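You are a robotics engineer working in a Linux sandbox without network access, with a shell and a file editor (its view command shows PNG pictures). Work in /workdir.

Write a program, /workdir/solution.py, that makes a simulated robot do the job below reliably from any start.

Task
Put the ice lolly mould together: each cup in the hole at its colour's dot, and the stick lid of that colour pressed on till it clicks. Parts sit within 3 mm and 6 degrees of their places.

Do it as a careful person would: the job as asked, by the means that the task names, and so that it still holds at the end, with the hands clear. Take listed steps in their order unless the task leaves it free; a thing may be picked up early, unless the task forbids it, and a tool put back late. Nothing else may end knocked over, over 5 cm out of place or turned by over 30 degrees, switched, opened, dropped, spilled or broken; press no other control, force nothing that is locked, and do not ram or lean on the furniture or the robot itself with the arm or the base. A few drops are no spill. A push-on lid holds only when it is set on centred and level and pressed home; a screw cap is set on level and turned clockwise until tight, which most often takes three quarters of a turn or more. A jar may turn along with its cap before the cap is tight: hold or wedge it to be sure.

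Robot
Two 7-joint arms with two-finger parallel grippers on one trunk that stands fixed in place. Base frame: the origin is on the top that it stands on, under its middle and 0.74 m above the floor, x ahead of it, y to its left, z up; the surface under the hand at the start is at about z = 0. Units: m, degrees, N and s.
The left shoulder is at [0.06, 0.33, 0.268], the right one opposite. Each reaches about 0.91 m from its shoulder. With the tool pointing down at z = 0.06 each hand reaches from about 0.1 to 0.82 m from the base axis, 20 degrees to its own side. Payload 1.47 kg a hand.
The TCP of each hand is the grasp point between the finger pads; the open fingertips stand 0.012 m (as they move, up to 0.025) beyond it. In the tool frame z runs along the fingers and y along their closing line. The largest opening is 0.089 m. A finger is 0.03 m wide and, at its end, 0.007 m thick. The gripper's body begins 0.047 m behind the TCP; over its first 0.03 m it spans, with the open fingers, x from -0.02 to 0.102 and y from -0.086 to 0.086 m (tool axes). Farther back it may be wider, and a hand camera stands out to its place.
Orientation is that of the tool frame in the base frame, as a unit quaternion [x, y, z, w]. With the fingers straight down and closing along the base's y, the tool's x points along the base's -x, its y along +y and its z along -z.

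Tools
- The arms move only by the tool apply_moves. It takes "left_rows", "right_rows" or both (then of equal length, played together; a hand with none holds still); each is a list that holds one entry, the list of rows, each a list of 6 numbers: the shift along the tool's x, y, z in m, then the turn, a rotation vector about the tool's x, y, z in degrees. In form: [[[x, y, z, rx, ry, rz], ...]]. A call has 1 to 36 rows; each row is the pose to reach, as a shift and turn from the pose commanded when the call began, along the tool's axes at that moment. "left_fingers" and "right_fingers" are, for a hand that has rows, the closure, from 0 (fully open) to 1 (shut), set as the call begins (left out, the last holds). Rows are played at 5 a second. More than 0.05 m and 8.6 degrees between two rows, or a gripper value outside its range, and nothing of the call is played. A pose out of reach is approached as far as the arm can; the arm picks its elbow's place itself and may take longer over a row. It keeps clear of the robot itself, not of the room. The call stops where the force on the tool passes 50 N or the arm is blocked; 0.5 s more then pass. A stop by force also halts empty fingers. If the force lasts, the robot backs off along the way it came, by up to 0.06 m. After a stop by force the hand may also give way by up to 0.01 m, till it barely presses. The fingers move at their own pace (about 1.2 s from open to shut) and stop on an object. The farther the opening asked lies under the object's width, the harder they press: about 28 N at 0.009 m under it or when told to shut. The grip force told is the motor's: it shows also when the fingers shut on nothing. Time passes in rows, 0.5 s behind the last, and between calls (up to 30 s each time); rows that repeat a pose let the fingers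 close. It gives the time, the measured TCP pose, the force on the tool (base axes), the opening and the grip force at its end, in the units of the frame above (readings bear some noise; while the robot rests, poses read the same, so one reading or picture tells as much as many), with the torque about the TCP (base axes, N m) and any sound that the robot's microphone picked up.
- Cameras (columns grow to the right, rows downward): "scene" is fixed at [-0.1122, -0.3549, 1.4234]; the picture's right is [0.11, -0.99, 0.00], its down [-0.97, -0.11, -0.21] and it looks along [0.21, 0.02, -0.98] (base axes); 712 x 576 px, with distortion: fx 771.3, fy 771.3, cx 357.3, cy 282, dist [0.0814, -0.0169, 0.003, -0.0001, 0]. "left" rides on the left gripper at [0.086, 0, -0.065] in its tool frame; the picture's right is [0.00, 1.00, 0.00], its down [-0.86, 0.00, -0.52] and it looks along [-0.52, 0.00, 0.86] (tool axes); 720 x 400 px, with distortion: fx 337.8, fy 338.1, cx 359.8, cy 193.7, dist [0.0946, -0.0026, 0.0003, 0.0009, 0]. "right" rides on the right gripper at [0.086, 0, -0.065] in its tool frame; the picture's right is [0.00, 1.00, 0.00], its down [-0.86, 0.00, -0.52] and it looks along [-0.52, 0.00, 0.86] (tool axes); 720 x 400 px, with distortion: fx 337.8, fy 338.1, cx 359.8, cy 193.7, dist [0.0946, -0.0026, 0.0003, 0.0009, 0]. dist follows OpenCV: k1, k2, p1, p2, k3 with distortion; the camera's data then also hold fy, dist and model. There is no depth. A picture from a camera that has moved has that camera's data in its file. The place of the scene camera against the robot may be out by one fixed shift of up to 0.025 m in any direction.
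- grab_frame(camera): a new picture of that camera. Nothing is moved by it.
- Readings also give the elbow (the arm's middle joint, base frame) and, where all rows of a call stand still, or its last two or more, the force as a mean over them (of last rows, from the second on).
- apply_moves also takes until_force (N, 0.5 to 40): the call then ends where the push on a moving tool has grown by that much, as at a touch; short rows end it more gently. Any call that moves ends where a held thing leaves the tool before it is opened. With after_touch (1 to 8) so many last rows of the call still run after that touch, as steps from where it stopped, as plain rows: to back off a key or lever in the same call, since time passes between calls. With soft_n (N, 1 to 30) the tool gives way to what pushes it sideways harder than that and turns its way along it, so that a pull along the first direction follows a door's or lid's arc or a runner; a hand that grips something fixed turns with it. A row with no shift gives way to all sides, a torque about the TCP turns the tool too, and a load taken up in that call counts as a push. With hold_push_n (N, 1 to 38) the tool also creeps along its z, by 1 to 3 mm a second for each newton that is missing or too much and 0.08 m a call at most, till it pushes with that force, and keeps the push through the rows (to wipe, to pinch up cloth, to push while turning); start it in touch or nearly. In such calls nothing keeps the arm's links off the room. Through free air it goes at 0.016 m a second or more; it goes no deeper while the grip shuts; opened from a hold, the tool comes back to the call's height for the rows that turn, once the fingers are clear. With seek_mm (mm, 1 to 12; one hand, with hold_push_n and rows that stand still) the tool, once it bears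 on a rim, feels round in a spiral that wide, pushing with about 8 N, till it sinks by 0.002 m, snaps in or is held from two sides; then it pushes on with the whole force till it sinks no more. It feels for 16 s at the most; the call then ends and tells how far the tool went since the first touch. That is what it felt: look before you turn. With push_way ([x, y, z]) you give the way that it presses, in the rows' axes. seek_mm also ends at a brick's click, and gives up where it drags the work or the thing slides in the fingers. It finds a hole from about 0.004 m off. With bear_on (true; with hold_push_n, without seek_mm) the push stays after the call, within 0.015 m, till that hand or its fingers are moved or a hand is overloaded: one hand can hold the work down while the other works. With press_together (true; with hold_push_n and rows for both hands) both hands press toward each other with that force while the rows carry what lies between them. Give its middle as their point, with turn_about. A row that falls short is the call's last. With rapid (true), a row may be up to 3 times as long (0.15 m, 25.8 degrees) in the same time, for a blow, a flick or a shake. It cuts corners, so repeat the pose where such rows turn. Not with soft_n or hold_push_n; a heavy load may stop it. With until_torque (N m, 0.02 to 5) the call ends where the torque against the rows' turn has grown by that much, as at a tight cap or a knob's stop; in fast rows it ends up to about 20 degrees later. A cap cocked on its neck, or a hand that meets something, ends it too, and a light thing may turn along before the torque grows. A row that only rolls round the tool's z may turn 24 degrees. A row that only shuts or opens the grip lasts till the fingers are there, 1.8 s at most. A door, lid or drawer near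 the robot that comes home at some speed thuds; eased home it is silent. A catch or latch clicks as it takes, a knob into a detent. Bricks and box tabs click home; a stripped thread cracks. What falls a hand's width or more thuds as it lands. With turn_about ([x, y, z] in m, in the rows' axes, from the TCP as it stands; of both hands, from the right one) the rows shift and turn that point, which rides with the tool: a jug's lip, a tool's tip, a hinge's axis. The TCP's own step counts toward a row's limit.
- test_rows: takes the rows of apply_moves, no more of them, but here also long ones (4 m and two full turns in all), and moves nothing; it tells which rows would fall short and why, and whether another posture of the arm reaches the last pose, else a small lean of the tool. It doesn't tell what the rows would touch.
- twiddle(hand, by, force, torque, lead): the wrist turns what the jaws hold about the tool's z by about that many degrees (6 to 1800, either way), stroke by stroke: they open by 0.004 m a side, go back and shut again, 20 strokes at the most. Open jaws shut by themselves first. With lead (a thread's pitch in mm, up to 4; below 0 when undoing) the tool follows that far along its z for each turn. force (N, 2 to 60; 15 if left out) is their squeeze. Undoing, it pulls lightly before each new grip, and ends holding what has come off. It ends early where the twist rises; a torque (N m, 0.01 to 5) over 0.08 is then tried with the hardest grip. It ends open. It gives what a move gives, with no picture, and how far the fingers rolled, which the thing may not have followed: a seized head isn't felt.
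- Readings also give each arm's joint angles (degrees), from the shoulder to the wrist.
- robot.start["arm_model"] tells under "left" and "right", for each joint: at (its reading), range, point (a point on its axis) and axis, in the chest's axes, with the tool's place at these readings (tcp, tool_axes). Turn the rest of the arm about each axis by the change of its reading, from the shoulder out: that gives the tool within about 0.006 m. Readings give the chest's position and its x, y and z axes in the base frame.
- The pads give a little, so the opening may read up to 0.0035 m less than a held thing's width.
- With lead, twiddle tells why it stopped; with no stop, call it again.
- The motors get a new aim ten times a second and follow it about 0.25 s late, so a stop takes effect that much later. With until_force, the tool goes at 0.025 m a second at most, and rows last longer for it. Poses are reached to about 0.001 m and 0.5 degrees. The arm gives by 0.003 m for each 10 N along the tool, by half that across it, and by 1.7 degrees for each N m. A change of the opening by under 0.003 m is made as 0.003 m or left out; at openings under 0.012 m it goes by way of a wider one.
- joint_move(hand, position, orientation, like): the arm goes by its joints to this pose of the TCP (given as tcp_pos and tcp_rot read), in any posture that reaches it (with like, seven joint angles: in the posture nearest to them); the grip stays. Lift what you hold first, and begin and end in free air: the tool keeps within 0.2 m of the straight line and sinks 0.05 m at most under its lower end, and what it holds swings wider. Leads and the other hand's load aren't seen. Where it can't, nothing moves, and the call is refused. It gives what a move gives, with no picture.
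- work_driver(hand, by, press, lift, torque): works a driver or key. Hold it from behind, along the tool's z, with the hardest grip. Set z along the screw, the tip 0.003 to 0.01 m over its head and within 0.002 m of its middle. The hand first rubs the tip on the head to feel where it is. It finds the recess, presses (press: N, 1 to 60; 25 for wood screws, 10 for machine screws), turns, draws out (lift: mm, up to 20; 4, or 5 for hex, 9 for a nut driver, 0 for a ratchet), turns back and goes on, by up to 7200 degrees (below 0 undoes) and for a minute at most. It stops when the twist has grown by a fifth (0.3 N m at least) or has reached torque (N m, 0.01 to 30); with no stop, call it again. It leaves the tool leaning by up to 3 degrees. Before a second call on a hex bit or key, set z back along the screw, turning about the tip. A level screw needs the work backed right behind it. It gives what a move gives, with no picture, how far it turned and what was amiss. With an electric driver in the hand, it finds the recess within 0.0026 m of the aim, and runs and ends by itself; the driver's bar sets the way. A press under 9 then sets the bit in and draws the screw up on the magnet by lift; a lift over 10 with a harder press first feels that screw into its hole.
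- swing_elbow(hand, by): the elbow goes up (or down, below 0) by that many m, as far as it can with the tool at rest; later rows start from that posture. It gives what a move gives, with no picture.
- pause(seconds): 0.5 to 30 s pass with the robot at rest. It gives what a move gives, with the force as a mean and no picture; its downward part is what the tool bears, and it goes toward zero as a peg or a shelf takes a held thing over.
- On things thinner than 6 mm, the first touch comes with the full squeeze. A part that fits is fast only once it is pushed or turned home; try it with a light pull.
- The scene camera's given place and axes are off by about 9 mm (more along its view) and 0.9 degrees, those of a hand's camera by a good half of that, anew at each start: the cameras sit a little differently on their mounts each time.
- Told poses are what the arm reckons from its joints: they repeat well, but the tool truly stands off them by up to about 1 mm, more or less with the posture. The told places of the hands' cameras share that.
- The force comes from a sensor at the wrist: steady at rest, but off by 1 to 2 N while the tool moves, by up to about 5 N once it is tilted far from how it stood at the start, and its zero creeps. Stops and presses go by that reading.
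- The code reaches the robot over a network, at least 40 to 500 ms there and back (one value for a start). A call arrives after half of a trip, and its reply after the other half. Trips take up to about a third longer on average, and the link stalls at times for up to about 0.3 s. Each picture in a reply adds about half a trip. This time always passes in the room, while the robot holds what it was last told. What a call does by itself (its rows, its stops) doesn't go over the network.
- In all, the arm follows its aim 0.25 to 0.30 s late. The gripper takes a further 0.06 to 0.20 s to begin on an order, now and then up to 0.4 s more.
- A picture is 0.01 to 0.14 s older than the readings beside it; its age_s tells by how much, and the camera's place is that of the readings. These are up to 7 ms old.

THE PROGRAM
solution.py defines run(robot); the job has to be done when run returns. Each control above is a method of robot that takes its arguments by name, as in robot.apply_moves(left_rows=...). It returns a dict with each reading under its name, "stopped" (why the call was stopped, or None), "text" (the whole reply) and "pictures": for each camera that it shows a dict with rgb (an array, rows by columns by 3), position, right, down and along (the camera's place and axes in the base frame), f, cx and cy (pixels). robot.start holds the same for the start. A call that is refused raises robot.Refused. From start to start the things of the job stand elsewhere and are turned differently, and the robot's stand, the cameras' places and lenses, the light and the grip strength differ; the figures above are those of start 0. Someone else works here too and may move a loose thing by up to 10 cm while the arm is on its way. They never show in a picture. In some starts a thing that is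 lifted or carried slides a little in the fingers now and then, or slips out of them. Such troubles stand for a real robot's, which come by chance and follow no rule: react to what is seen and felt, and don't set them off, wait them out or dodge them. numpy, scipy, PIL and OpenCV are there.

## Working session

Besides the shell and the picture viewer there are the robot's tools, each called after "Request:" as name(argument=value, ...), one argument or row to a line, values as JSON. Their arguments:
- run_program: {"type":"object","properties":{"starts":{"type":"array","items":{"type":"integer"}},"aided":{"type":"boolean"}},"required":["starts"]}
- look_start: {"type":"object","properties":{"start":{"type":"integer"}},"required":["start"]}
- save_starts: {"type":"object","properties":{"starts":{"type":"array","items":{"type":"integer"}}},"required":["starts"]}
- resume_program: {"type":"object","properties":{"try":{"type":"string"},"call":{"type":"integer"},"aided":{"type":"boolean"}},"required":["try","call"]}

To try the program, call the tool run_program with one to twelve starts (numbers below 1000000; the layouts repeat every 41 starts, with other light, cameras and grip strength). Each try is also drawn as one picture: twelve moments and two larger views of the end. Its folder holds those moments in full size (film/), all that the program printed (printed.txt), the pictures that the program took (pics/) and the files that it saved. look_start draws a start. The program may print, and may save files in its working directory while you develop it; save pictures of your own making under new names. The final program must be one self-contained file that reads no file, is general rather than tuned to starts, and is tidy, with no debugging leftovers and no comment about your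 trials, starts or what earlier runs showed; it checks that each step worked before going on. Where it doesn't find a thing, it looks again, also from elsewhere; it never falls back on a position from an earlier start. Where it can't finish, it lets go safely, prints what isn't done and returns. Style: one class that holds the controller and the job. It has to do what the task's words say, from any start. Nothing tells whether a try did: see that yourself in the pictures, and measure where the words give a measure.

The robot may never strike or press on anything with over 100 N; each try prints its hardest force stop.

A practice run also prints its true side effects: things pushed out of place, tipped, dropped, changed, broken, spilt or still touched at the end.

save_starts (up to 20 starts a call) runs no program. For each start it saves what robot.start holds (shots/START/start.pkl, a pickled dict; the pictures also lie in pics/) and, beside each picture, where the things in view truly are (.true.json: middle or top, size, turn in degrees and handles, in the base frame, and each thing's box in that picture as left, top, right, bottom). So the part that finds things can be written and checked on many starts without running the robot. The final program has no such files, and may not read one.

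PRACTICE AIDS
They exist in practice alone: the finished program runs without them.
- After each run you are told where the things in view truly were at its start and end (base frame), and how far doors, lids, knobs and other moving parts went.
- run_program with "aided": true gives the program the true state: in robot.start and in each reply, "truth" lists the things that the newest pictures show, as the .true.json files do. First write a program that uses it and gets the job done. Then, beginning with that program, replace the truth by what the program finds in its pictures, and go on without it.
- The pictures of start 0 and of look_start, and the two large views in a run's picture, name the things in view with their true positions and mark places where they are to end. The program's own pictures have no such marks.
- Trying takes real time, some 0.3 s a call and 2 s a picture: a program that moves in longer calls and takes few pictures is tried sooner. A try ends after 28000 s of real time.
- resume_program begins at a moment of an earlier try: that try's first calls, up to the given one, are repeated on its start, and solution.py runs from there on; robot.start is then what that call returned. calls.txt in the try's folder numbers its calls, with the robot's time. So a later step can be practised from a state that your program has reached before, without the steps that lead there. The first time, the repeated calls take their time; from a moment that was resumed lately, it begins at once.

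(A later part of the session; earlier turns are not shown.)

```bash
cd /workdir && cat src/d_control.py
```

```text
# ---------------------------------------------------------------- the controller and the job

BACK_WALL = 0.71
TRAVEL_HEIGHT = 0.135   # between steps the fingers and what they hold stay this high, over all loose things
PARKED = {"left": (3, -22, 0, 72, 0, 80, 0), "right": (-65, -22, 0, 95, 0, 90, 0)}
TABLE = np.array(list(product(np.arange(-0.04, 0.63, 0.04), np.arange(-0.8, 0.8, 0.04), [0.03])))
GRIP_PLAY = (0.001, 0.0005, 0.001, 1, 1.5, 1)       # how far a part sits off its grasp, in the tool's axes
SLIDE_PLAY = (0.004, 0.0005, 0.004, 1, 5, 1)        # and how far it moves when it slides in the fingers
SQUEEZE = 0.009         # how far under a part's width the fingers are told to shut
ORDER = {"cup": ("red", "yellow", "blue", "green", "purple", "orange"),
         "lid": ("blue", "yellow", "red", "orange", "purple", "green")}
JOINT_WEIGHTS = np.array([1, 1, 0.8, 0.8, 0.5, 0.5, 0.3])


class LollyMould:
    def __init__(self, robot):
        self.robot = robot
        self.reading = robot.start
        chest = pose(self.reading["chest position"], np.array(self.reading["chest axes"]).T)
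        self.arms = {hand: build_arm(self.reading["arm_model"][hand], chest) for hand in HANDS}
        self.mounts = {hand: pose() for hand in HANDS}
        self.sags = {hand: pose() for hand in HANDS}
        self.openings_asked = {hand: WIDEST for hand in HANDS}
        self.random = np.random.default_rng(0)
        shapes = build_shapes()
        self.parts = {(kind, colour): Record(
            kind=kind, colour=colour, name=f"{COLOURS[colour]} {kind}", shape=shapes[kind], pose=None, last=None,
            views=[], hand=None, grasp=None, taken=None, grip=None, misses=[], searches=0, failures=0,
            clicked=False, done=False)
            for kind in ("cup", "lid") for colour in range(len(COLOURS))}
        self.stand = None
        self.holes = None
        self.fixtures = {}
        left = self.body("left", self.joints("left"))
        self.left_wall = max(0.48, (left.links[0, :, 1] + left.radii).max() + 0.015, left.hand[0, :, 1].max() + 0.05)
        self.views = []
        self.clicks = 0

    # ------------------------------------------------------------ readings

    def tool(self, hand):
        axes = Rotation.from_quat(self.reading[f"{hand}_tcp_rot"]).as_matrix()
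        return self.sags[hand] @ pose(self.reading[f"{hand}_tcp_pos"], axes)

    def joints(self, hand):
        return np.array(self.reading[f"{hand}_joint angles"], float)

    def width(self, hand):
        return float(np.clip(self.reading[f"{hand}_width"], 0, WIDEST))

    def gripping(self, hand):
        return self.width(hand) > self.openings_asked[hand] + 0.001

    def force(self, hand):
        return np.array(self.reading.get(f"{hand}_mean force") or self.reading[f"{hand}_contact_force"], float)

    def load(self, hand):
        return next((part for part in self.parts.values() if part.hand == hand), None)

    def note(self, reply):
        self.reading = reply
        self.clicks += any(sound in str(reply.get("heard")) for sound in ("snap", "click"))
        for part in self.parts.values():
            if part.hand:
                part.pose = self.tool(part.hand) @ part.grip
        return not reply["stopped"]

    # ------------------------------------------------------------ what is in the way

    def solids(self, *but):
        """Boxes for the room and for all that stands on the table, but for these parts."""
        found = [MAST, boxes(pose(), [(0.3, 0, -0.1, 1, 2, 0.1, 0), (BACK_WALL + 0.5, 0, 0.5, 0.5, 2, 2, 0),
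                                      (0, self.left_wall + 0.5, 0.5, 2, 0.5, 2, 0)])]
        if self.stand is not None:
            found.append(boxes(self.stand, STAND))
        for name, frame in self.fixtures.items():
            found += [boxes(frame @ offset, size) for offset, size in FIXTURES[name].solids]
        if "leaflet" not in self.fixtures:
            found.append(boxes(shift(0.44) @ LEAFLET_FACE, (0.2, 0, 0, 0.2, 1, 0.15, 0)))
        found += [boxes(part.pose, part.shape.sizes) for part in self.parts.values()
                  if part.pose is not None and not part.hand and not any(part is other for other in but)]
        return np.vstack(found)

    def body(self, hand, postures, width=None):
        """An arm in these postures as balls: its links, and its gripper with what that holds."""
        arm, part = self.arms[hand], self.load(hand)
        links, tools = arm_balls(arm, np.atleast_2d(postures).astype(float))
        balls = padded_hand(self.width(hand) if width is None else width)
        if part:
            balls = np.vstack([balls, np.c_[carry(part.grip, part.shape.skin[::3]),
                                            np.full(len(part.shape.skin[::3]), 0.003)]])
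        return Record(links=links, radii=arm.radii, order=arm.links, tools=tools,
                      hand=carry_all(tools, balls[:, :3]), sizes=balls[:, 3])

    def arm_room(self, body, solids, other):
        """The room to spare between an arm's links and the things, its own base and the other arm."""
        moving, wrist, base = body.order > 1, body.order > 5, body.order < 3
        links, radii = body.links[:, moving], body.radii[moving]
        return np.min([
            clearance(links, radii + 0.012, solids),
            ball_clearance(body.links[:, wrist], body.radii[wrist] + 0.02, body.links[:, base], body.radii[base]),
            ball_clearance(body.hand, body.sizes + 0.012, body.links[:, base], body.radii[base]),
            ball_clearance(links, radii + 0.03, other.links, other.radii),
            ball_clearance(links, radii + 0.02, other.hand, other.sizes),
            ball_clearance(body.hand, body.sizes + 0.02, other.links, other.radii)], axis=0)

    def travel_room(self, hand, postures, solids, other):
        """The room to spare for an arm that travels freely in these postures."""
        body = self.body(hand, postures)
        return np.min([self.arm_room(body, solids, other),
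                       clearance(body.hand, body.sizes + 0.012, solids),
                       ball_clearance(body.hand, body.sizes + 0.015, other.hand, other.sizes),
                       (body.hand[..., 2] - body.sizes).min(1) - TRAVEL_HEIGHT + 0.02,
                       wrist_lead(self.arms[hand], postures) - 0.02], axis=0)

    def strain(self, hand, postures):
        """How awkward each posture is: twisted, stretched, or near the end of a joint's range."""
        arm = self.arms[hand]
        spare = np.minimum(postures - arm.low, arm.high - postures)
        return (0.004 * np.abs(postures[:, 2]) + 0.002 * np.abs(postures[:, 4])
                + 0.03 * np.maximum(15 - spare, 0).sum(1) + 0.03 * np.maximum(40 - postures[:, 3], 0)
                + 0.03 * np.maximum(25 - np.abs(postures[:, 5]), 0)
                + 20 * np.maximum(0.1 - wrist_lead(arm, postures), 0))

    def reach(self, hand, paths, unusual=False):
        """Postures along paths of tool poses (paths, poses, 4, 4), for several elbow places each.

        Gives the index of the path, the postures and their strain, for all that the arm can follow.
        """
        arm = self.arms[hand]
        seeds = seed_postures(arm, paths[:, 0], unusual)
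        index = np.repeat(np.arange(len(paths)), seeds.shape[1])
        postures = seeds.reshape(-1, 1, 7)
        for k in range(paths.shape[1]):
            found, good = solve_arm(arm, paths[index, k], postures[:, -1])
            if k:
                good &= np.abs(found - postures[:, -1]).max(1) < 45
            index, postures = index[good], np.concatenate([postures, found[:, None]], axis=1)[good]
        postures = postures[:, 1:]
        return index, postures, self.strain(hand, postures.reshape(-1, 7)).reshape(-1, paths.shape[1]).max(1)

    # ------------------------------------------------------------ moves

    def route(self, hand, goal):
        """Postures that lead to the goal, clear of everything."""
        arm, start = self.arms[hand], self.joints(hand)
        solids, other = self.solids(), self.body(OTHER[hand], self.joints(OTHER[hand]))
        nodes = np.array([start, goal], float)
        ends = np.minimum(self.travel_room(hand, nodes, solids, other) - 0.002, 0)

        def free(a, b):
            track = np.linspace(a, b, int(np.abs((b - a) * JOINT_WEIGHTS).max() / 2.5) + 2)
            allowed = np.min([end * np.clip(2 - np.abs(track - node).max(1) / 15, 0, 1)
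                              for end, node in zip(ends, nodes)], axis=0)
            return all((self.travel_room(hand, track[k::4], solids, other) >= allowed[k::4]).all()
                       for k in (2, 0, 1, 3) if k < len(track))

        known = {}
        for spread in (0, 12, 25, 45):
            if spread:
                share = self.random.choice([0, 0.25, 0.5, 0.75, 1], (150, 1))
                extra = start + share * (nodes[1] - start) + self.random.normal(0, spread, (150, 7))
                extra[:, 1] -= self.random.uniform(0, spread, 150)
                extra = np.clip(extra, arm.low + 3, arm.high - 3)
                nodes = np.vstack([nodes, extra[self.travel_room(hand, extra, solids, other) > 0.008][:40]])
            lengths = np.linalg.norm((nodes[:, None] - nodes) * JOINT_WEIGHTS, axis=2) + 15
            for _ in range(120):
                for edge in known:
                    lengths[edge] = lengths[edge[::-1]] = lengths[edge] if known[edge] else np.inf
                before = dijkstra(lengths, indices=1, return_predecessors=True)[1]
                if before[0] < 0:
                    break
                path = [0]
                while path[-1] != 1:
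                    path.append(before[path[-1]])
                for edge in zip(path, path[1:]):
                    if edge not in known:
                        known[edge] = free(nodes[edge[0]], nodes[edge[1]])
                    if not known[edge]:
                        break
                else:
                    return nodes[path]
        raise RuntimeError(f"no free way for the {hand} arm")

    def departure(self, hand, posture):
        """How far the links of an arm are from where they would be in this posture."""
        links = arm_balls(self.arms[hand], np.array([self.joints(hand), posture], float))[0]
        return np.linalg.norm(links[0] - links[1], axis=1).max()

    def stride(self, hand, posture):
        """One move by the joints; tells whether the arm took it on and kept to the posture."""
        tool = tool_at(self.arms[hand], posture)
        try:
            arrived = self.note(self.robot.joint_move(
                hand=hand, position=tool[:3, 3].tolist(), like=posture.tolist(),
                orientation=Rotation.from_matrix(tool[:3, :3]).as_quat().tolist()))
        except self.robot.Refused:
            return False
        if not arrived:
            raise RuntimeError(f"the {hand} arm was stopped: {self.reading['stopped']}")
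        return self.departure(hand, posture) < 0.03

    def travel(self, hand, goal):
        """Moves an arm by its joints to a posture, in stretches short enough for it to keep to the route."""
        for longest in (40, 25, 12, 12, 8, 8):
            route = self.route(hand, goal)
            stops = []
            for a, b in zip(route, route[1:]):
                length = longest if wrist_lead(self.arms[hand], np.linspace(a, b, 5)).min() > 0.08 else min(longest, 12)
                stops += list(np.linspace(a, b, int(np.abs((b - a) * JOINT_WEIGHTS).max() / length) + 2)[1:])
            for stop in stops:
                if not self.stride(hand, stop):
                    break
            if np.all(np.less(apart(self.tool(hand), tool_at(self.arms[hand], goal)), (0.008, 5))):
                return
        raise RuntimeError(f"the {hand} arm did not get there")

    def slide(self, hand, *tools, step=0.025, guard=None, opening=None):
        """Moves the tool straight through these poses; tells whether it got there without a stop."""
        start = last = self.tool(hand)
        rows = []
        for tool in tools:
            metres, degrees = apart(last, tool)
            count = int(max(metres / step, degrees / 5)) + 1
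            for k in range(1, count + 1):
                row = inverse(start) @ between(last, tool, k / count)
                rows.append([*row[:3, 3].tolist(), *np.degrees(rotation_vector(row[:3, :3])).tolist()])
            last = tool
        if len(rows) > 35:
            return self.slide(hand, *tools, step=step * 1.3, guard=guard, opening=opening)
        orders = {f"{hand}_rows": [rows + rows[-1:] if rows else [[0.0] * 6] * 2]}
        if guard:
            orders["until_force"] = guard
        if opening is not None:
            self.openings_asked[hand] = float(np.clip(opening, 0, WIDEST))
            orders[f"{hand}_fingers"] = 1 - self.openings_asked[hand] / WIDEST
        return self.note(self.robot.apply_moves(**orders))

    def fingers(self, hand, opening):
        self.slide(hand, opening=opening)

    def raised(self, tool, width, part=None, grip=None):
        """The tool pose straight above this one, from which the arm can travel."""
        lowest = carry(tool, hand_balls(width)[:, :3])[:, 2].min()
        if part:
            lowest = min(lowest, carry(tool @ grip, part.shape.corners)[:, 2].min())
        return shift(z=max(TRAVEL_HEIGHT + 0.018 * bool(part) - lowest, 0)) @ tool

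    def way_out(self, tool, width, part=None, grip=None):
        """Two tool poses that lead up out of the things on the table, and the room that this way leaves."""
        solids, balls = self.solids(part), hand_balls(width)
        sideways = [(way * np.cos(angle), way * np.sin(angle), 0.002)
                    for way in (0.012, 0.03, 0.055) for angle in np.radians(np.arange(0, 360, 30))]
        offsets = [0.04 * UP, -0.04 * tool[:3, 2]] + sideways if part else [-0.045 * tool[:3, 2], 0.04 * UP]
        if part:
            skin = carry(grip, part.shape.skin)
            # What a part stands in does not hold it back.
            around = solids[box_distances(carry(tool, skin), solids).min(0) > -0.004]
        best = None
        for offset in offsets:
            first = shift(*offset) @ tool
            way = [first, self.raised(first, width, part, grip)]
            track = np.array([between(a, b, share) for a, b in zip([tool] + way, way)
                              for share in np.linspace(0, 1, 9)])
            rooms = [clearance(carry_all(track, balls[:, :3]), balls[:, 3], solids)]
            if part:
                rooms.append(clearance(carry_all(track, skin), 0.0, around))
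            room = min(gaps.min() - min(gaps[0], 0.001) for gaps in rooms)
            if best is None or room > best[1]:
                best = way, room
            if room > -0.0015:
                break
        return best

    def rise(self, hand):
        """Brings a hand up to where it can travel."""
        part, tool = self.load(hand), self.tool(hand)
        held = (part, part.grip) if part else ()
        if self.raised(tool, self.width(hand), *held)[2, 3] > tool[2, 3] + 0.01:
            first, top = self.way_out(tool, self.width(hand), *held)[0]
            self.slide(hand, first, step=0.012)
            self.slide(hand, top)

    def park(self, hand):
        if self.departure(hand, PARKED[hand]) > 0.05:
            self.rise(hand)
            self.travel(hand, PARKED[hand])
```

```bash
cd /workdir && cat src/e_sight.py
```

```text
    # ------------------------------------------------------------ pictures

    def screens(self, hand, tool=None, posture=None):
        """Boxes for the robot itself, as it hides things from this hand's camera."""
        found = []
        for side in HANDS:
            arm, own = self.arms[side], side == hand and tool is not None
            links = arm_balls(arm, np.array([posture if own else self.joints(side)]))[0][0]
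            sizes = np.c_[links, np.outer(arm.radii, (1, 1, 0.85, 0.9))]
            found += [boxes(pose(), sizes[arm.links < 6] if side == hand else sizes),
                      hand_boxes(tool if own else self.tool(side), self.width(side))]
        return np.vstack(found)

    def snap(self, hand):
        picture = self.robot.grab_frame(camera=hand)["pictures"][hand]
        axes = Rotation.from_matrix(np.c_[picture["right"], picture["down"], picture["along"]]).as_matrix()
        view = Record(hand=hand, told=pose(picture["position"], axes), image=balance(picture["rgb"]),
                      focal=np.array([picture["f"], picture.get("fy", picture["f"])]),
                      middle=np.array([picture["cx"], picture["cy"]]) - 0.5, screens=self.screens(hand),
                      dist=np.array(picture.get("dist", np.zeros(5)), float), tool=self.tool(hand))
        view.camera = self.sags[hand] @ view.told @ self.mounts[hand]
        view.parts = {key: boxes(part.pose, part.shape.sizes) for key, part in self.parts.items()
                      if part.pose is not None}
        view.loads = [key for key, part in self.parts.items() if part.hand]
        view.labels = classify(view.image)
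        view.dots = find_dots(view)
        self.views = self.views[-39:] + [view]
        for part in self.parts.values():
            if part.pose is None:
                part.views = part.views[-39:] + [view]
        return view

    def viewpoints(self, hand, points, distance, yaws, pitches):
        """Postures from which a hand's camera looks at one of these points from this far, with their costs."""
        aims = list(product(points, yaws, pitches))
        tools = np.array([level(*point, yaw) @ turn("y", 180 + pitch) @ turn("y", -LENS_TILT) @ shift(z=-distance)
                          @ turn("y", LENS_TILT) @ shift(*-LENS) for point, yaw, pitch in aims])
        index, postures, strains = self.reach(hand, tools[:, None])
        costs = strains + 0.003 * np.linalg.norm((postures[:, 0] - self.joints(hand)) * JOINT_WEIGHTS, axis=1)
        order = np.argsort(costs)
        solids, other = self.solids(), self.body(OTHER[hand], self.joints(OTHER[hand]))
        found = {}
        for _ in range(3):
            firsts = order[np.unique(index[order], return_index=True)[1]]
            if len(firsts):
                free = firsts[self.travel_room(hand, postures[firsts, 0], solids, other) > 0.004]
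                found.update({index[k]: k for k in free})
                order = order[~np.isin(order, firsts) & ~np.isin(index[order], list(found))]
        return [Record(posture=postures[k, 0], tool=tools[number], yaw=aims[number][1], pitch=aims[number][2],
                       cost=costs[k]) for number, k in found.items()]

    def in_sight(self, hand, spot, points):
        """Which of the points a camera would show from a viewpoint."""
        camera = spot.tool @ shift(*LENS) @ turn("y", -LENS_TILT)
        x, y, depth = carry(inverse(camera), points).T
        shown = (np.abs(x) < 0.5 * depth) & (np.abs(y) < 0.9 * depth) & (np.hypot(y, depth) < 0.62)
        if shown.any():
            screens = np.vstack([self.screens(hand, spot.tool, spot.posture), self.solids(*self.parts.values())])
            shown[shown] = ~blocked(camera[:3, 3], points[shown], screens)
        return shown

    def sweep(self, hand, points, worth, distance, least):
        """Takes pictures of the points of the table that are worth most, and lowers their worth."""
        self.park(OTHER[hand])
        self.rise(hand)
        while worth.sum() > least:
            targets = self.random.choice(len(points), min(16, (worth > 0).sum()), False, worth / worth.sum())
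            spots = self.viewpoints(hand, np.clip(points[targets], (0.05, -0.7, 0), (0.5, 0.6, 1)), distance,
                                    (-15, 15, 90, 180, -90), (25, 5))
            shown = [self.in_sight(hand, spot, points) for spot in spots]
            gains = [worth[seen].sum() / (1 + 0.5 * spot.cost) for spot, seen in zip(spots, shown)]
            if not spots or max(gains) < least:
                return
            best = int(np.argmax(gains))
            worth[shown[best]] *= 0.15
            self.travel(hand, spots[best].posture)
            yield self.snap(hand)

    # ------------------------------------------------------------ the survey

    def overlook(self):
        """Pictures of the whole table from high up, from right to left."""
        views = []
        for hand, y in (("right", -0.45), ("right", -0.1), ("left", 0.05), ("left", 0.33)):
            self.park(OTHER[hand])
            spots = self.viewpoints(hand, [(0.42, y, 0)], 0.66, (165, 180, 195), (38,))
            if spots:
                self.travel(hand, min(spots, key=lambda spot: spot.cost).posture)
                views.append(self.snap(hand))
        return views

    def survey(self):
        """Finds the stand and the fixtures and calibrates the cameras."""
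        for hand in HANDS:
            self.slide(hand, shift(z=max(0.36 - self.tool(hand)[2, 3], 0)) @ self.tool(hand), step=0.04)
        self.place_fixtures(["leaflet"], self.overlook())
        self.left_wall = max(self.left_wall, (find_table_edge(self.views[-1]) or 0) + 0.08)
        for distance in (0.41, 0.3):
            for _ in self.scan(self.table_worth(), distance, 12):
                pass
            frame, dots = max((match_stand(view) for view in self.views), key=lambda match: len(match[1]))
            if len(dots) >= 4:
                self.stand = frame
                break
        else:
            raise RuntimeError("the stand was not found")
        for hand in HANDS[::-1]:
            if not any(self.calibrate(hand, distance) for distance in (0.24, 0.28, 0.21)):
                raise RuntimeError(f"the {hand} camera could not be calibrated")
        self.place_fixtures(FIXTURES, [view for view in self.views if view.camera[2, 3] > 0.35])

    def table_worth(self):
        return np.where(TABLE[:, 0] < 0.1, 0.3, 1) * (TABLE[:, 1] < self.left_wall - 0.06)

    def scan(self, worth, distance, least):
        """Takes pictures of the table where it is worth it, with each hand on its own side."""
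        for hand in HANDS:
            own = TABLE[:, 1] * self.arms[hand].side > -0.1
            left = worth * own
            yield from self.sweep(hand, TABLE, left, distance, least)
            worth[own] = left[own]

    def place_fixtures(self, names, views):
        for name in names:
            frame = find_fixture(views, FIXTURES[name])
            if frame is not None:
                self.fixtures[name] = frame

    def calibrate(self, hand, distance):
        """Looks at the stand's dots from several sides; tells whether that shows how the camera sits on its hand."""
        self.park(OTHER[hand])
        dots = carry(self.stand, DOTS)
        aims = dots.mean(0) + 0.1 * np.array([(0, 0, 0), (1, 0, 0), (-1, 0, 0), (0, 1, 0), (0, -1, 0)])
        spots = [spot for spot in self.viewpoints(hand, aims, distance, range(-180, 180, 30), (28, 0))
                 if self.in_sight(hand, spot, dots).sum() >= 5]
        traits = np.array([[*carry(inverse(spot.tool), dots.mean(0)) / 0.1, *spot.tool[:3, 0], *spot.tool[:3, 2] * 2]
                           for spot in spots])
        costs, gaps, used = np.array([spot.cost for spot in spots]), np.full(len(spots), 3.0), []
        while len(used) < min(6, len(spots)):
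            used.append(int(np.argmax(gaps - 0.5 * costs)))
            gaps = np.minimum(gaps, np.linalg.norm(traits - traits[used[-1]], axis=1))
        for k in sorted(set(used), key=lambda k: spots[k].posture[6]):
            self.travel(hand, spots[k].posture)
            self.snap(hand)
        return self.fit_mount(hand, [view for view in self.views if view.hand == hand])

    def fit_mount(self, hand, views):
        """Fits a camera's place on its hand, the height of that hand and the stand's pose to the dots in the views."""
        sightings = []
        for view in views[::-1]:
            frame, dots = match_stand(view, self.holes)
            if len(dots) >= 4 and not sightings:
                self.stand = frame
            if len(dots) >= 3 and np.all(np.less(apart(twin(frame, self.stand), self.stand), (0.025, 4))):
                turned = twin(frame, self.stand) is not frame
                sightings += [(view, len(DOTS) - 1 - hole if turned else hole, dot) for hole, dot in dots.items()]
        votes = np.zeros((len(COLOURS), len(DOTS)))
        for _, hole, dot in sightings:
            votes[dot.colour, hole] += 1
        holes = linear_sum_assignment(-votes)[1]
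        sightings = [(view, hole, dot) for view, hole, dot in sightings if dot.whole and holes[dot.colour] == hole]
        if len(sightings) < 18 or (votes.max(1) > 0).sum() < len(COLOURS) - 1:
            return False

        def misfit(values):
            cameras = {id(view): Record(**{**vars(view), "camera": view.told @ nudge(values[:6])}) for view in views}
            dots = carry(self.stand @ level(*values[6:]), DOTS)
            return np.concatenate([project(cameras[id(view)], dots[hole]) - dot.pixel for view, hole, dot in sightings]
                                  + [0.25 * values[:9] / (0.006, 0.006, 0.008, 0.01, 0.01, 0.01, 1, 1, 0.0015)])

        fit = least_squares(misfit, np.zeros(10), x_scale=[0.01] * 9 + [1], loss="cauchy", f_scale=0.7)
        if np.median(np.abs(fit.fun)) > 0.5:
            return False
        self.stand = shift(z=-fit.x[8]) @ self.stand @ level(*fit.x[6:])
        self.holes, self.mounts[hand], self.sags[hand] = holes, nudge(fit.x[:6]), shift(z=-fit.x[8])
        for view in self.views:
            view.camera = self.sags[view.hand] @ view.told @ self.mounts[view.hand]
        return True

    # ------------------------------------------------------------ keeping track of the parts

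    def covers(self, *but):
        """Boxes for the things that can hide a part."""
        solids = self.solids(*but)
        return solids[solids[:, 12:15].max(1) < 0.45]

    def lose(self, part, views=()):
        part.last, part.views = part.last if part.pose is None else part.pose, list(views)
        part.pose, part.hand, part.done = None, None, False

    def check_seat(self, part):
        """Marks a part as done if it sits in its place."""
        seat = twin(self.seat(part), part.pose)
        gap = np.linalg.norm(carry(part.pose, part.shape.middle) - carry(seat, part.shape.middle))
        part.done = (part.kind == "cup" or part.clicked) and gap < 0.005 and apart(part.pose, seat)[1] < 9
        if part.done:
            part.pose = seat

    def missing(self):
        return [part for part in self.parts.values() if part.pose is None and part.searches < 2]

    def locate(self):
        """Looks for the missing parts in the pictures taken since they went missing."""
        prints = np.vstack([swollen(MAST, 0.008)] + [
            boxes(frame @ offset, size) for name, frame in self.fixtures.items() if name in ("leaflet", "carton")
            for offset, size in FIXTURES[name].solids])
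        for colour in {part.colour for part in self.missing()}:
            parts = [part for part in self.missing() if part.colour == colour]
            views = min((part.views for part in parts), key=len)
            for kind, fit in find_parts(views, parts, self.covers(), prints).items():
                part = self.parts[kind, colour]
                part.pose, part.views = fit.pose, fit.views
                self.check_seat(part)

    def search(self):
        """Looks for the missing parts: in the pictures there are, then round where they were, then everywhere."""
        self.locate()
        for distance, radius in ((0.3, 0.17), (0.38, 2), (0.27, 2)):
            if self.missing():
                gaps = [np.ones(len(TABLE)) if part.last is None else
                        np.linalg.norm((TABLE - part.last[:3, 3])[:, :2], axis=1) for part in self.missing()]
                for _ in self.scan(self.table_worth() * (np.min(gaps, axis=0) < radius), distance, 3):
                    self.locate()
                    if not self.missing():
                        break
        for part in self.missing():
            part.searches += 1

    def track_stand(self, view):
        """Follows the stand by its dots."""
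        frame, dots = match_stand(view, self.holes)
        whole = [hole for hole, dot in dots.items() if dot.whole]
        if len(whole) < 2 or np.linalg.norm(view.camera[:3, 3] - frame[:3, 3]) > 0.45:
            return
        frame = align(DOTS[whole], on_plane(view, [dots[hole].pixel for hole in whole], PLATE))
        if np.any(np.greater(apart(frame, self.stand), (0.005, 3))):
            if len(dots) < 3:
                return
            for part in self.parts.values():
                if part.done:
                    part.pose, part.views = frame @ inverse(self.stand) @ part.pose, []
        self.stand = frame

    def track(self, part, view, closely):
        """Checks that a part is still where it was and, if closely, measures it."""
        covers = self.covers(part)
        hits, misses = np.sum(evidence([view], part, carry(part.pose, part.shape.filling), covers), axis=1)
        if misses > max(40, 3 * hits):
            self.lose(part, [view])
        elif closely:
            fit = fit_part([view], part, part.pose, covers, (0.004, 0.004, 0.002, 3, 3, 6))
            if fit.count >= 30 and fit.share < 0.55:
                self.lose(part, [view])
            elif fit.count >= 30:
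                still = np.all(np.less(apart(fit.pose, part.pose), (0.005, 6)))
                part.views = part.views[-3:] + [view] if still else [view]
                part.pose = fit_part(part.views, part, fit.pose, covers, (0.004, 0.004, 0.002, 4, 4, 8)).pose
                self.check_seat(part)

    def track_load(self, part, views):
        """Measures how a part sits in the fingers; raises if it isn't there."""
        if not self.gripping(part.hand):
            self.lose(part, views)
            raise RuntimeError(f"the {part.name} has slipped out of the hand")
        tool, covers = self.tool(part.hand), self.covers(part)
        taken = tool @ part.taken
        fit = fit_part(views, part, part.pose, covers, GRIP_PLAY, tool, taken)
        slid = np.linalg.norm(fit.middle - carry(taken, part.shape.middle)) > 0.0015 or apart(fit.pose, taken)[1] > 2.5
        if slid or fit.share < 0.7 or len(views) > 1:
            guesses = [fit.pose] + [tool @ shift(x, 0, z) @ part.taken for x, z in product((-0.005, 0.005), repeat=2)]
            fits = [fit_part(views, part, guess, covers, SLIDE_PLAY, tool, taken) for guess in guesses]
            fit = max(fits, key=lambda fit: min(fit.count, 40) * fit.share - 0.3 * apart(fit.pose, taken)[1])
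            if fit.count < 25 or fit.share < 0.6:
                return
            part.taken = inverse(tool) @ fit.pose
        part.pose, part.grip = fit.pose, inverse(tool) @ fit.pose

    def look(self, hand, point=None):
        """Takes a picture and brings all that it shows up to date, closely what is near the point."""
        view = self.snap(hand)
        self.track_stand(view)
        if self.load(hand):
            self.track_load(self.load(hand), [view])
        for part in self.parts.values():
            if part.pose is not None and not part.hand:
                near = point is not None and np.linalg.norm((carry(part.pose, part.shape.middle) - point)[:2]) < 0.1
                self.track(part, view, near and not part.done)
        self.locate()
        return view
```

```bash
cd /workdir && cat src/f_plan.py
```

```text
    # ------------------------------------------------------------ planning

    def seat(self, part):
        """Where a part belongs."""
        cup = self.parts["cup", part.colour]
        if part.kind == "lid" and cup.done:
            return cup.pose @ shift(z=LID_SEAT)
        place = self.stand @ shift(*HOLES[self.holes[part.colour]]) @ shift(z=CUP_SEAT)
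        return place @ shift(z=LID_SEAT) if part.kind == "lid" else place

    def workable(self, hand, paths, costs, solids, unusual=False):
        """The paths that an arm can follow while the other is parked, cheapest first: index, postures, cost."""
        if not len(paths):
            return
        index, postures, strains = self.reach(hand, np.array(paths), unusual)
        moves = np.linalg.norm((postures[:, -1] - self.joints(hand)) * JOINT_WEIGHTS, axis=1)
        costs = np.array(costs)[index] + strains + 0.006 * np.minimum(moves, 50)
        other = self.body(OTHER[hand], PARKED[OTHER[hand]])
        told = set()
        for k in np.argsort(costs):
            if index[k] not in told and self.arm_room(self.body(hand, postures[k]), solids, other).min() > 0:
                told.add(index[k])
                yield index[k], postures[k], costs[k]

    def plan_puts(self, hand, part, grips, width, targets, costs):
        """The ways to bring a part, held in one of these grips, down to one of these poses and to let it go.

        The hand first hovers a little to one side, where its camera shows the part and its place apart.
        """
        solids, balls = self.solids(part), padded_hand(width + 0.008)
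        ways = []
        for (number, grip), (target, cost) in product(enumerate(grips), zip(targets, costs)):
            tool = target @ inverse(grip)
            if lean(tool) > 116:
                above = self.raised(tool, width, part, grip)
                inward = np.sign(target[:2, 1] @ (self.arms[hand].points[0] - target[:3, 3])[:2])
                aside = shift(*0.035 * inward * target[:2, 1]) @ above
                track = np.array([between(tool, above, share) for share in (0, 0.1, 0.2, 0.35, 0.5)] + [above, aside])
                room = clearance(carry_all(track, balls[:, :3]), balls[:, 3], solids).min()
                if room > 0.0005:
                    ways.append(Record(number=number, target=target, path=[tool, above, aside],
                                       cost=cost + 100 * max(0.005 - room, 0)))
        for k, postures, cost in self.workable(hand, [way.path for way in ways], [way.cost for way in ways], solids):
            yield Record(number=ways[k].number, target=ways[k].target, above=postures[-1], cost=cost)

    def plan_seating(self, hand, part, grips, width):
        seat = self.seat(part)
        return self.plan_puts(hand, part, grips, width, [seat, seat @ turn("z", 180)], [0, 0])

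    def onward_costs(self, part):
        """For each hand and grasp, the cost of seating a part from there, with one handover at most."""
        grasps = part.shape.grasps
        direct = {hand: np.full(len(grasps), np.inf) for hand in HANDS}
        for hand, width in product(HANDS, {grasp.width for grasp in grasps if grasp.final}):
            finals = [k for k, grasp in enumerate(grasps) if grasp.final and grasp.width == width]
            for put in self.plan_seating(hand, part, [inverse(grasps[k].tool) for k in finals], width):
                k = finals[put.number]
                direct[hand][k] = min(direct[hand][k], put.cost + grasps[k].cost)
        onward = {}
        for hand in HANDS:
            passed = [direct[OTHER[hand]][k] + handover_costs(part.shape, grasps[k])
                      for k in np.flatnonzero(np.isfinite(direct[OTHER[hand]]))]
            passed = np.min(passed or [np.inf], axis=0) + [grasp.cost for grasp in grasps]
            onward[hand] = np.minimum(direct[hand], passed)
        return onward

    def penalty(self, part, hand, grasp):
        """Grasps that have failed on a part are tried again last."""
        return sum(2.0 * (grasp is missed and hand == by) + 0.5 * (grasp.site == missed.site)
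                   for by, missed in part.misses)

    def openings(self, part, grasps):
        """The ones of these grasps by which the fingers get at a part where it is."""
        solids = self.solids(part)
        for number, grasp in enumerate(grasps):
            tool = part.pose @ grasp.tool
            if lean(tool) < 116:
                continue
            shut = padded_hand(grasp.width)
            shut_room = clearance(carry(tool, shut[:, :3])[None], shut[:, 3], solids)[0]
            if shut_room < 0.0008:
                continue
            near = tool @ shift(z=-0.045)
            path = [tool, near, shift(z=0.03) @ self.raised(near, grasp.width)]
            track = np.array([between(tool, near, share) for share in (0, 0.25, 0.5, 0.75)]
                             + [between(*path[1:], share) for share in (0, 0.2, 0.4, 0.7, 1)])
            options = []
            for gap, cost in ((0.009, 0), (0.006, 0.1), (0.0035, 0.5)):
                balls = padded_hand(grasp.span + 2 * gap)
                room = min(shut_room, clearance(carry_all(track, balls[:, :3]), balls[:, 3], solids).min())
                if room > 0.0008:
                    options.append((cost + 150 * max(0.005 - room, 0), grasp.span + 2 * gap))
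            if options:
                cost, opening = min(options)
                hidden = blocked(carry(near, LENS), carry(part.pose, part.shape.filling), solids).mean()
                yield Record(number=number, grasp=grasp, path=path, opening=opening,
                             cost=cost + 0.012 * (180 - lean(tool)) + 0.8 * hidden)

    def best_pick(self, part, options, further, unusual, prefer):
        """The cheapest of these ways to take a part, given each hand's further costs for them; None if none works."""
        solids, picks = self.solids(part), []
        for hand in HANDS:
            costs = further[hand] + np.array([
                option.cost + self.penalty(part, hand, option.grasp)
                - 0.6 * bool(prefer and prefer.hand == hand and prefer.grasp is option.grasp) for option in options])
            usable = np.flatnonzero(np.isfinite(costs))
            for k, postures, cost in islice(self.workable(
                    hand, [options[k].path for k in usable], costs[usable], solids, unusual), 6):
                option = options[usable[k]]
                room = self.way_out(option.path[0], option.grasp.width, part, inverse(option.grasp.tool))[1]
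                picks.append(Record(hand=hand, grasp=option.grasp, opening=option.opening, path=option.path,
                                    above=postures[-1], cost=cost + 300 * max(-room - 0.0015, 0)))
                if room > -0.0015:
                    break
        return min(picks, key=lambda pick: pick.cost, default=None)

    def plan_pick(self, part, onward=None, prefer=None):
        """The best way to take a part: for seating it if the onward costs are given, else just to move it."""
        options = list(self.openings(part, part.shape.grasps + (part.shape.pinches if onward is None else [])))
        if onward is None:
            further = {hand: [option.grasp.cost for option in options] for hand in HANDS}
        else:
            further = {hand: [min(onward[hand][option.number], option.grasp.cost + np.min(
                handover_costs(part.shape, option.grasp) + onward[OTHER[hand]])) for option in options] for hand in HANDS}
        return self.best_pick(part, options, further, False, prefer) or self.best_pick(part, options, further, True, prefer)

    def taking_costs(self, part, onward):
        """For each grasp, the cost of taking a held part by it with the other hand and of seating it from there."""
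        taker, held = OTHER[part.hand], Record(tool=inverse(part.grip), width=part.grasp.width, handovers=None)
        return (handover_costs(part.shape, held) + onward[taker]
                + [self.penalty(part, taker, grasp) for grasp in part.shape.grasps])

    def plan_handover(self, part, onward):
        """Where the hands meet and how the free one takes the part."""
        giver, taker, held = part.hand, OTHER[part.hand], inverse(part.grip)
        costs, solids = self.taking_costs(part, onward), self.solids()
        spots = np.array(list(product((0.27, 0.34, 0.41), (-0.2, -0.1, 0, 0.1, 0.2), (0.19, 0.25))))
        under = box_distances(spots * (1, 1, 0) + 0.045 * UP, solids[solids[:, 2] > 0]).min(1)
        spot_costs = 8 * np.maximum(0.07 - under, 0) + 4 * (spots[:, 2] - 0.19) + np.abs(spots[:, 1])
        good = np.argsort(spot_costs + self.random.uniform(0, 0.1, len(spots)))
        order = [k for k in np.argsort(costs)[:16] if np.isfinite(costs[k])]
        for numbers, places in ((order[:4], good[:10]), (order[:4], good[10:]), (order[4:], good[::2])):
            meetings = []
            for number, place, bearing, tip, slope in product(numbers, places, (-50, -25, 0, 25, 50), (0, -25, 25),
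                                                              (0, 30)):
                grasp = part.shape.grasps[number]
                own, new = held[:3, 2], grasp.tool[:3, 2]
                up, across = -(own + new), (new - own) * self.arms[giver].side
                up, across = up / np.linalg.norm(up), across / np.linalg.norm(across)
                axes = pose(part.shape.middle, np.c_[np.cross(across, up), across, up])
                frame = level(*spots[place], bearing) @ turn("y", -slope) @ turn("x", tip) @ inverse(axes)
                meetings.append((grasp, frame @ held, frame @ grasp.tool, costs[number] + spot_costs[place]))
            if not meetings:
                continue
            total = np.array([meeting[3] for meeting in meetings])
            chosen = {}
            for column, hand in enumerate((giver, taker), 1):
                index, postures, strains = self.reach(hand, np.array(
                    [(meeting[column], meeting[column] @ shift(z=-HANDOVER_GAP)) for meeting in meetings]))
                least = np.full(len(meetings), np.inf)
                np.minimum.at(least, index, strains)
                total += least
                chosen[hand] = {index[k]: postures[k] for k in np.argsort(-strains)}
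            for k in np.argsort(total)[:min(150, np.isfinite(total).sum())]:
                grasp = meetings[k][0]
                opening = grasp.width + HANDOVER_OPENING
                gives, takes = self.body(giver, chosen[giver][k]), self.body(taker, chosen[taker][k], opening)
                rooms = [self.arm_room(gives, solids, self.body(taker, chosen[taker][k][0], opening)),
                         self.arm_room(takes, solids, self.body(giver, chosen[giver][k][0]))]
                for body in (gives, takes):
                    rooms += [clearance(body.hand, body.sizes + 0.015, solids),
                              (body.hand[..., 2] - body.sizes).min(1) - TRAVEL_HEIGHT]
                if np.min(rooms) > 0.003:
                    return Record(grasp=grasp, meet=chosen[giver][k][0], wait=chosen[taker][k][1])
        raise RuntimeError(f"no way to pass the {part.name} on")

    def plan_set_down(self, part):
        """A free place on the table for a held part, well within the hand's reach: at rest, or else as it is held."""
        solids, shoulder = self.solids(part), self.arms[part.hand].points[0]
        spots = np.array(list(product(np.arange(0.1, 0.5, 0.03), np.arange(-0.66, 0.5, 0.03), [0.03])))
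        room = box_distances(spots, solids[solids[:, 2] > 0]).min(1)
        extent = np.linalg.norm((spots - shoulder)[:, :2], axis=1)
        costs = (30 * np.maximum(0.11 - room, 0) + 10 * np.maximum(np.abs(extent - 0.38) - 0.1, 0)
                 + np.linalg.norm(spots - part.pose[:3, 3], axis=1))
        hanging = turn("y", 180) @ shift(z=-carry(part.grip, part.shape.corners)[:, 2].max()) @ part.grip
        rests = part.shape.rests[:3] if part.kind == "cup" else part.shape.rests[1:]
        for rest, places in product(rests + [hanging], np.split(np.argsort(costs)[:30], [8])):
            choices = list(product(places, range(0, 360, 45), (0, 180)))
            targets = [level(*spots[k, :2], 0, yaw) @ shift(*-carry(rest, part.shape.middle)[:2]) @ rest
                       @ turn("z", flip) for k, yaw, flip in choices]
            put = next(self.plan_puts(part.hand, part, [part.grip], part.grasp.width, targets,
                                      [costs[k] for k, _, _ in choices]), None)
            if put:
                return put
        raise RuntimeError(f"no place to put the {part.name} down")
```

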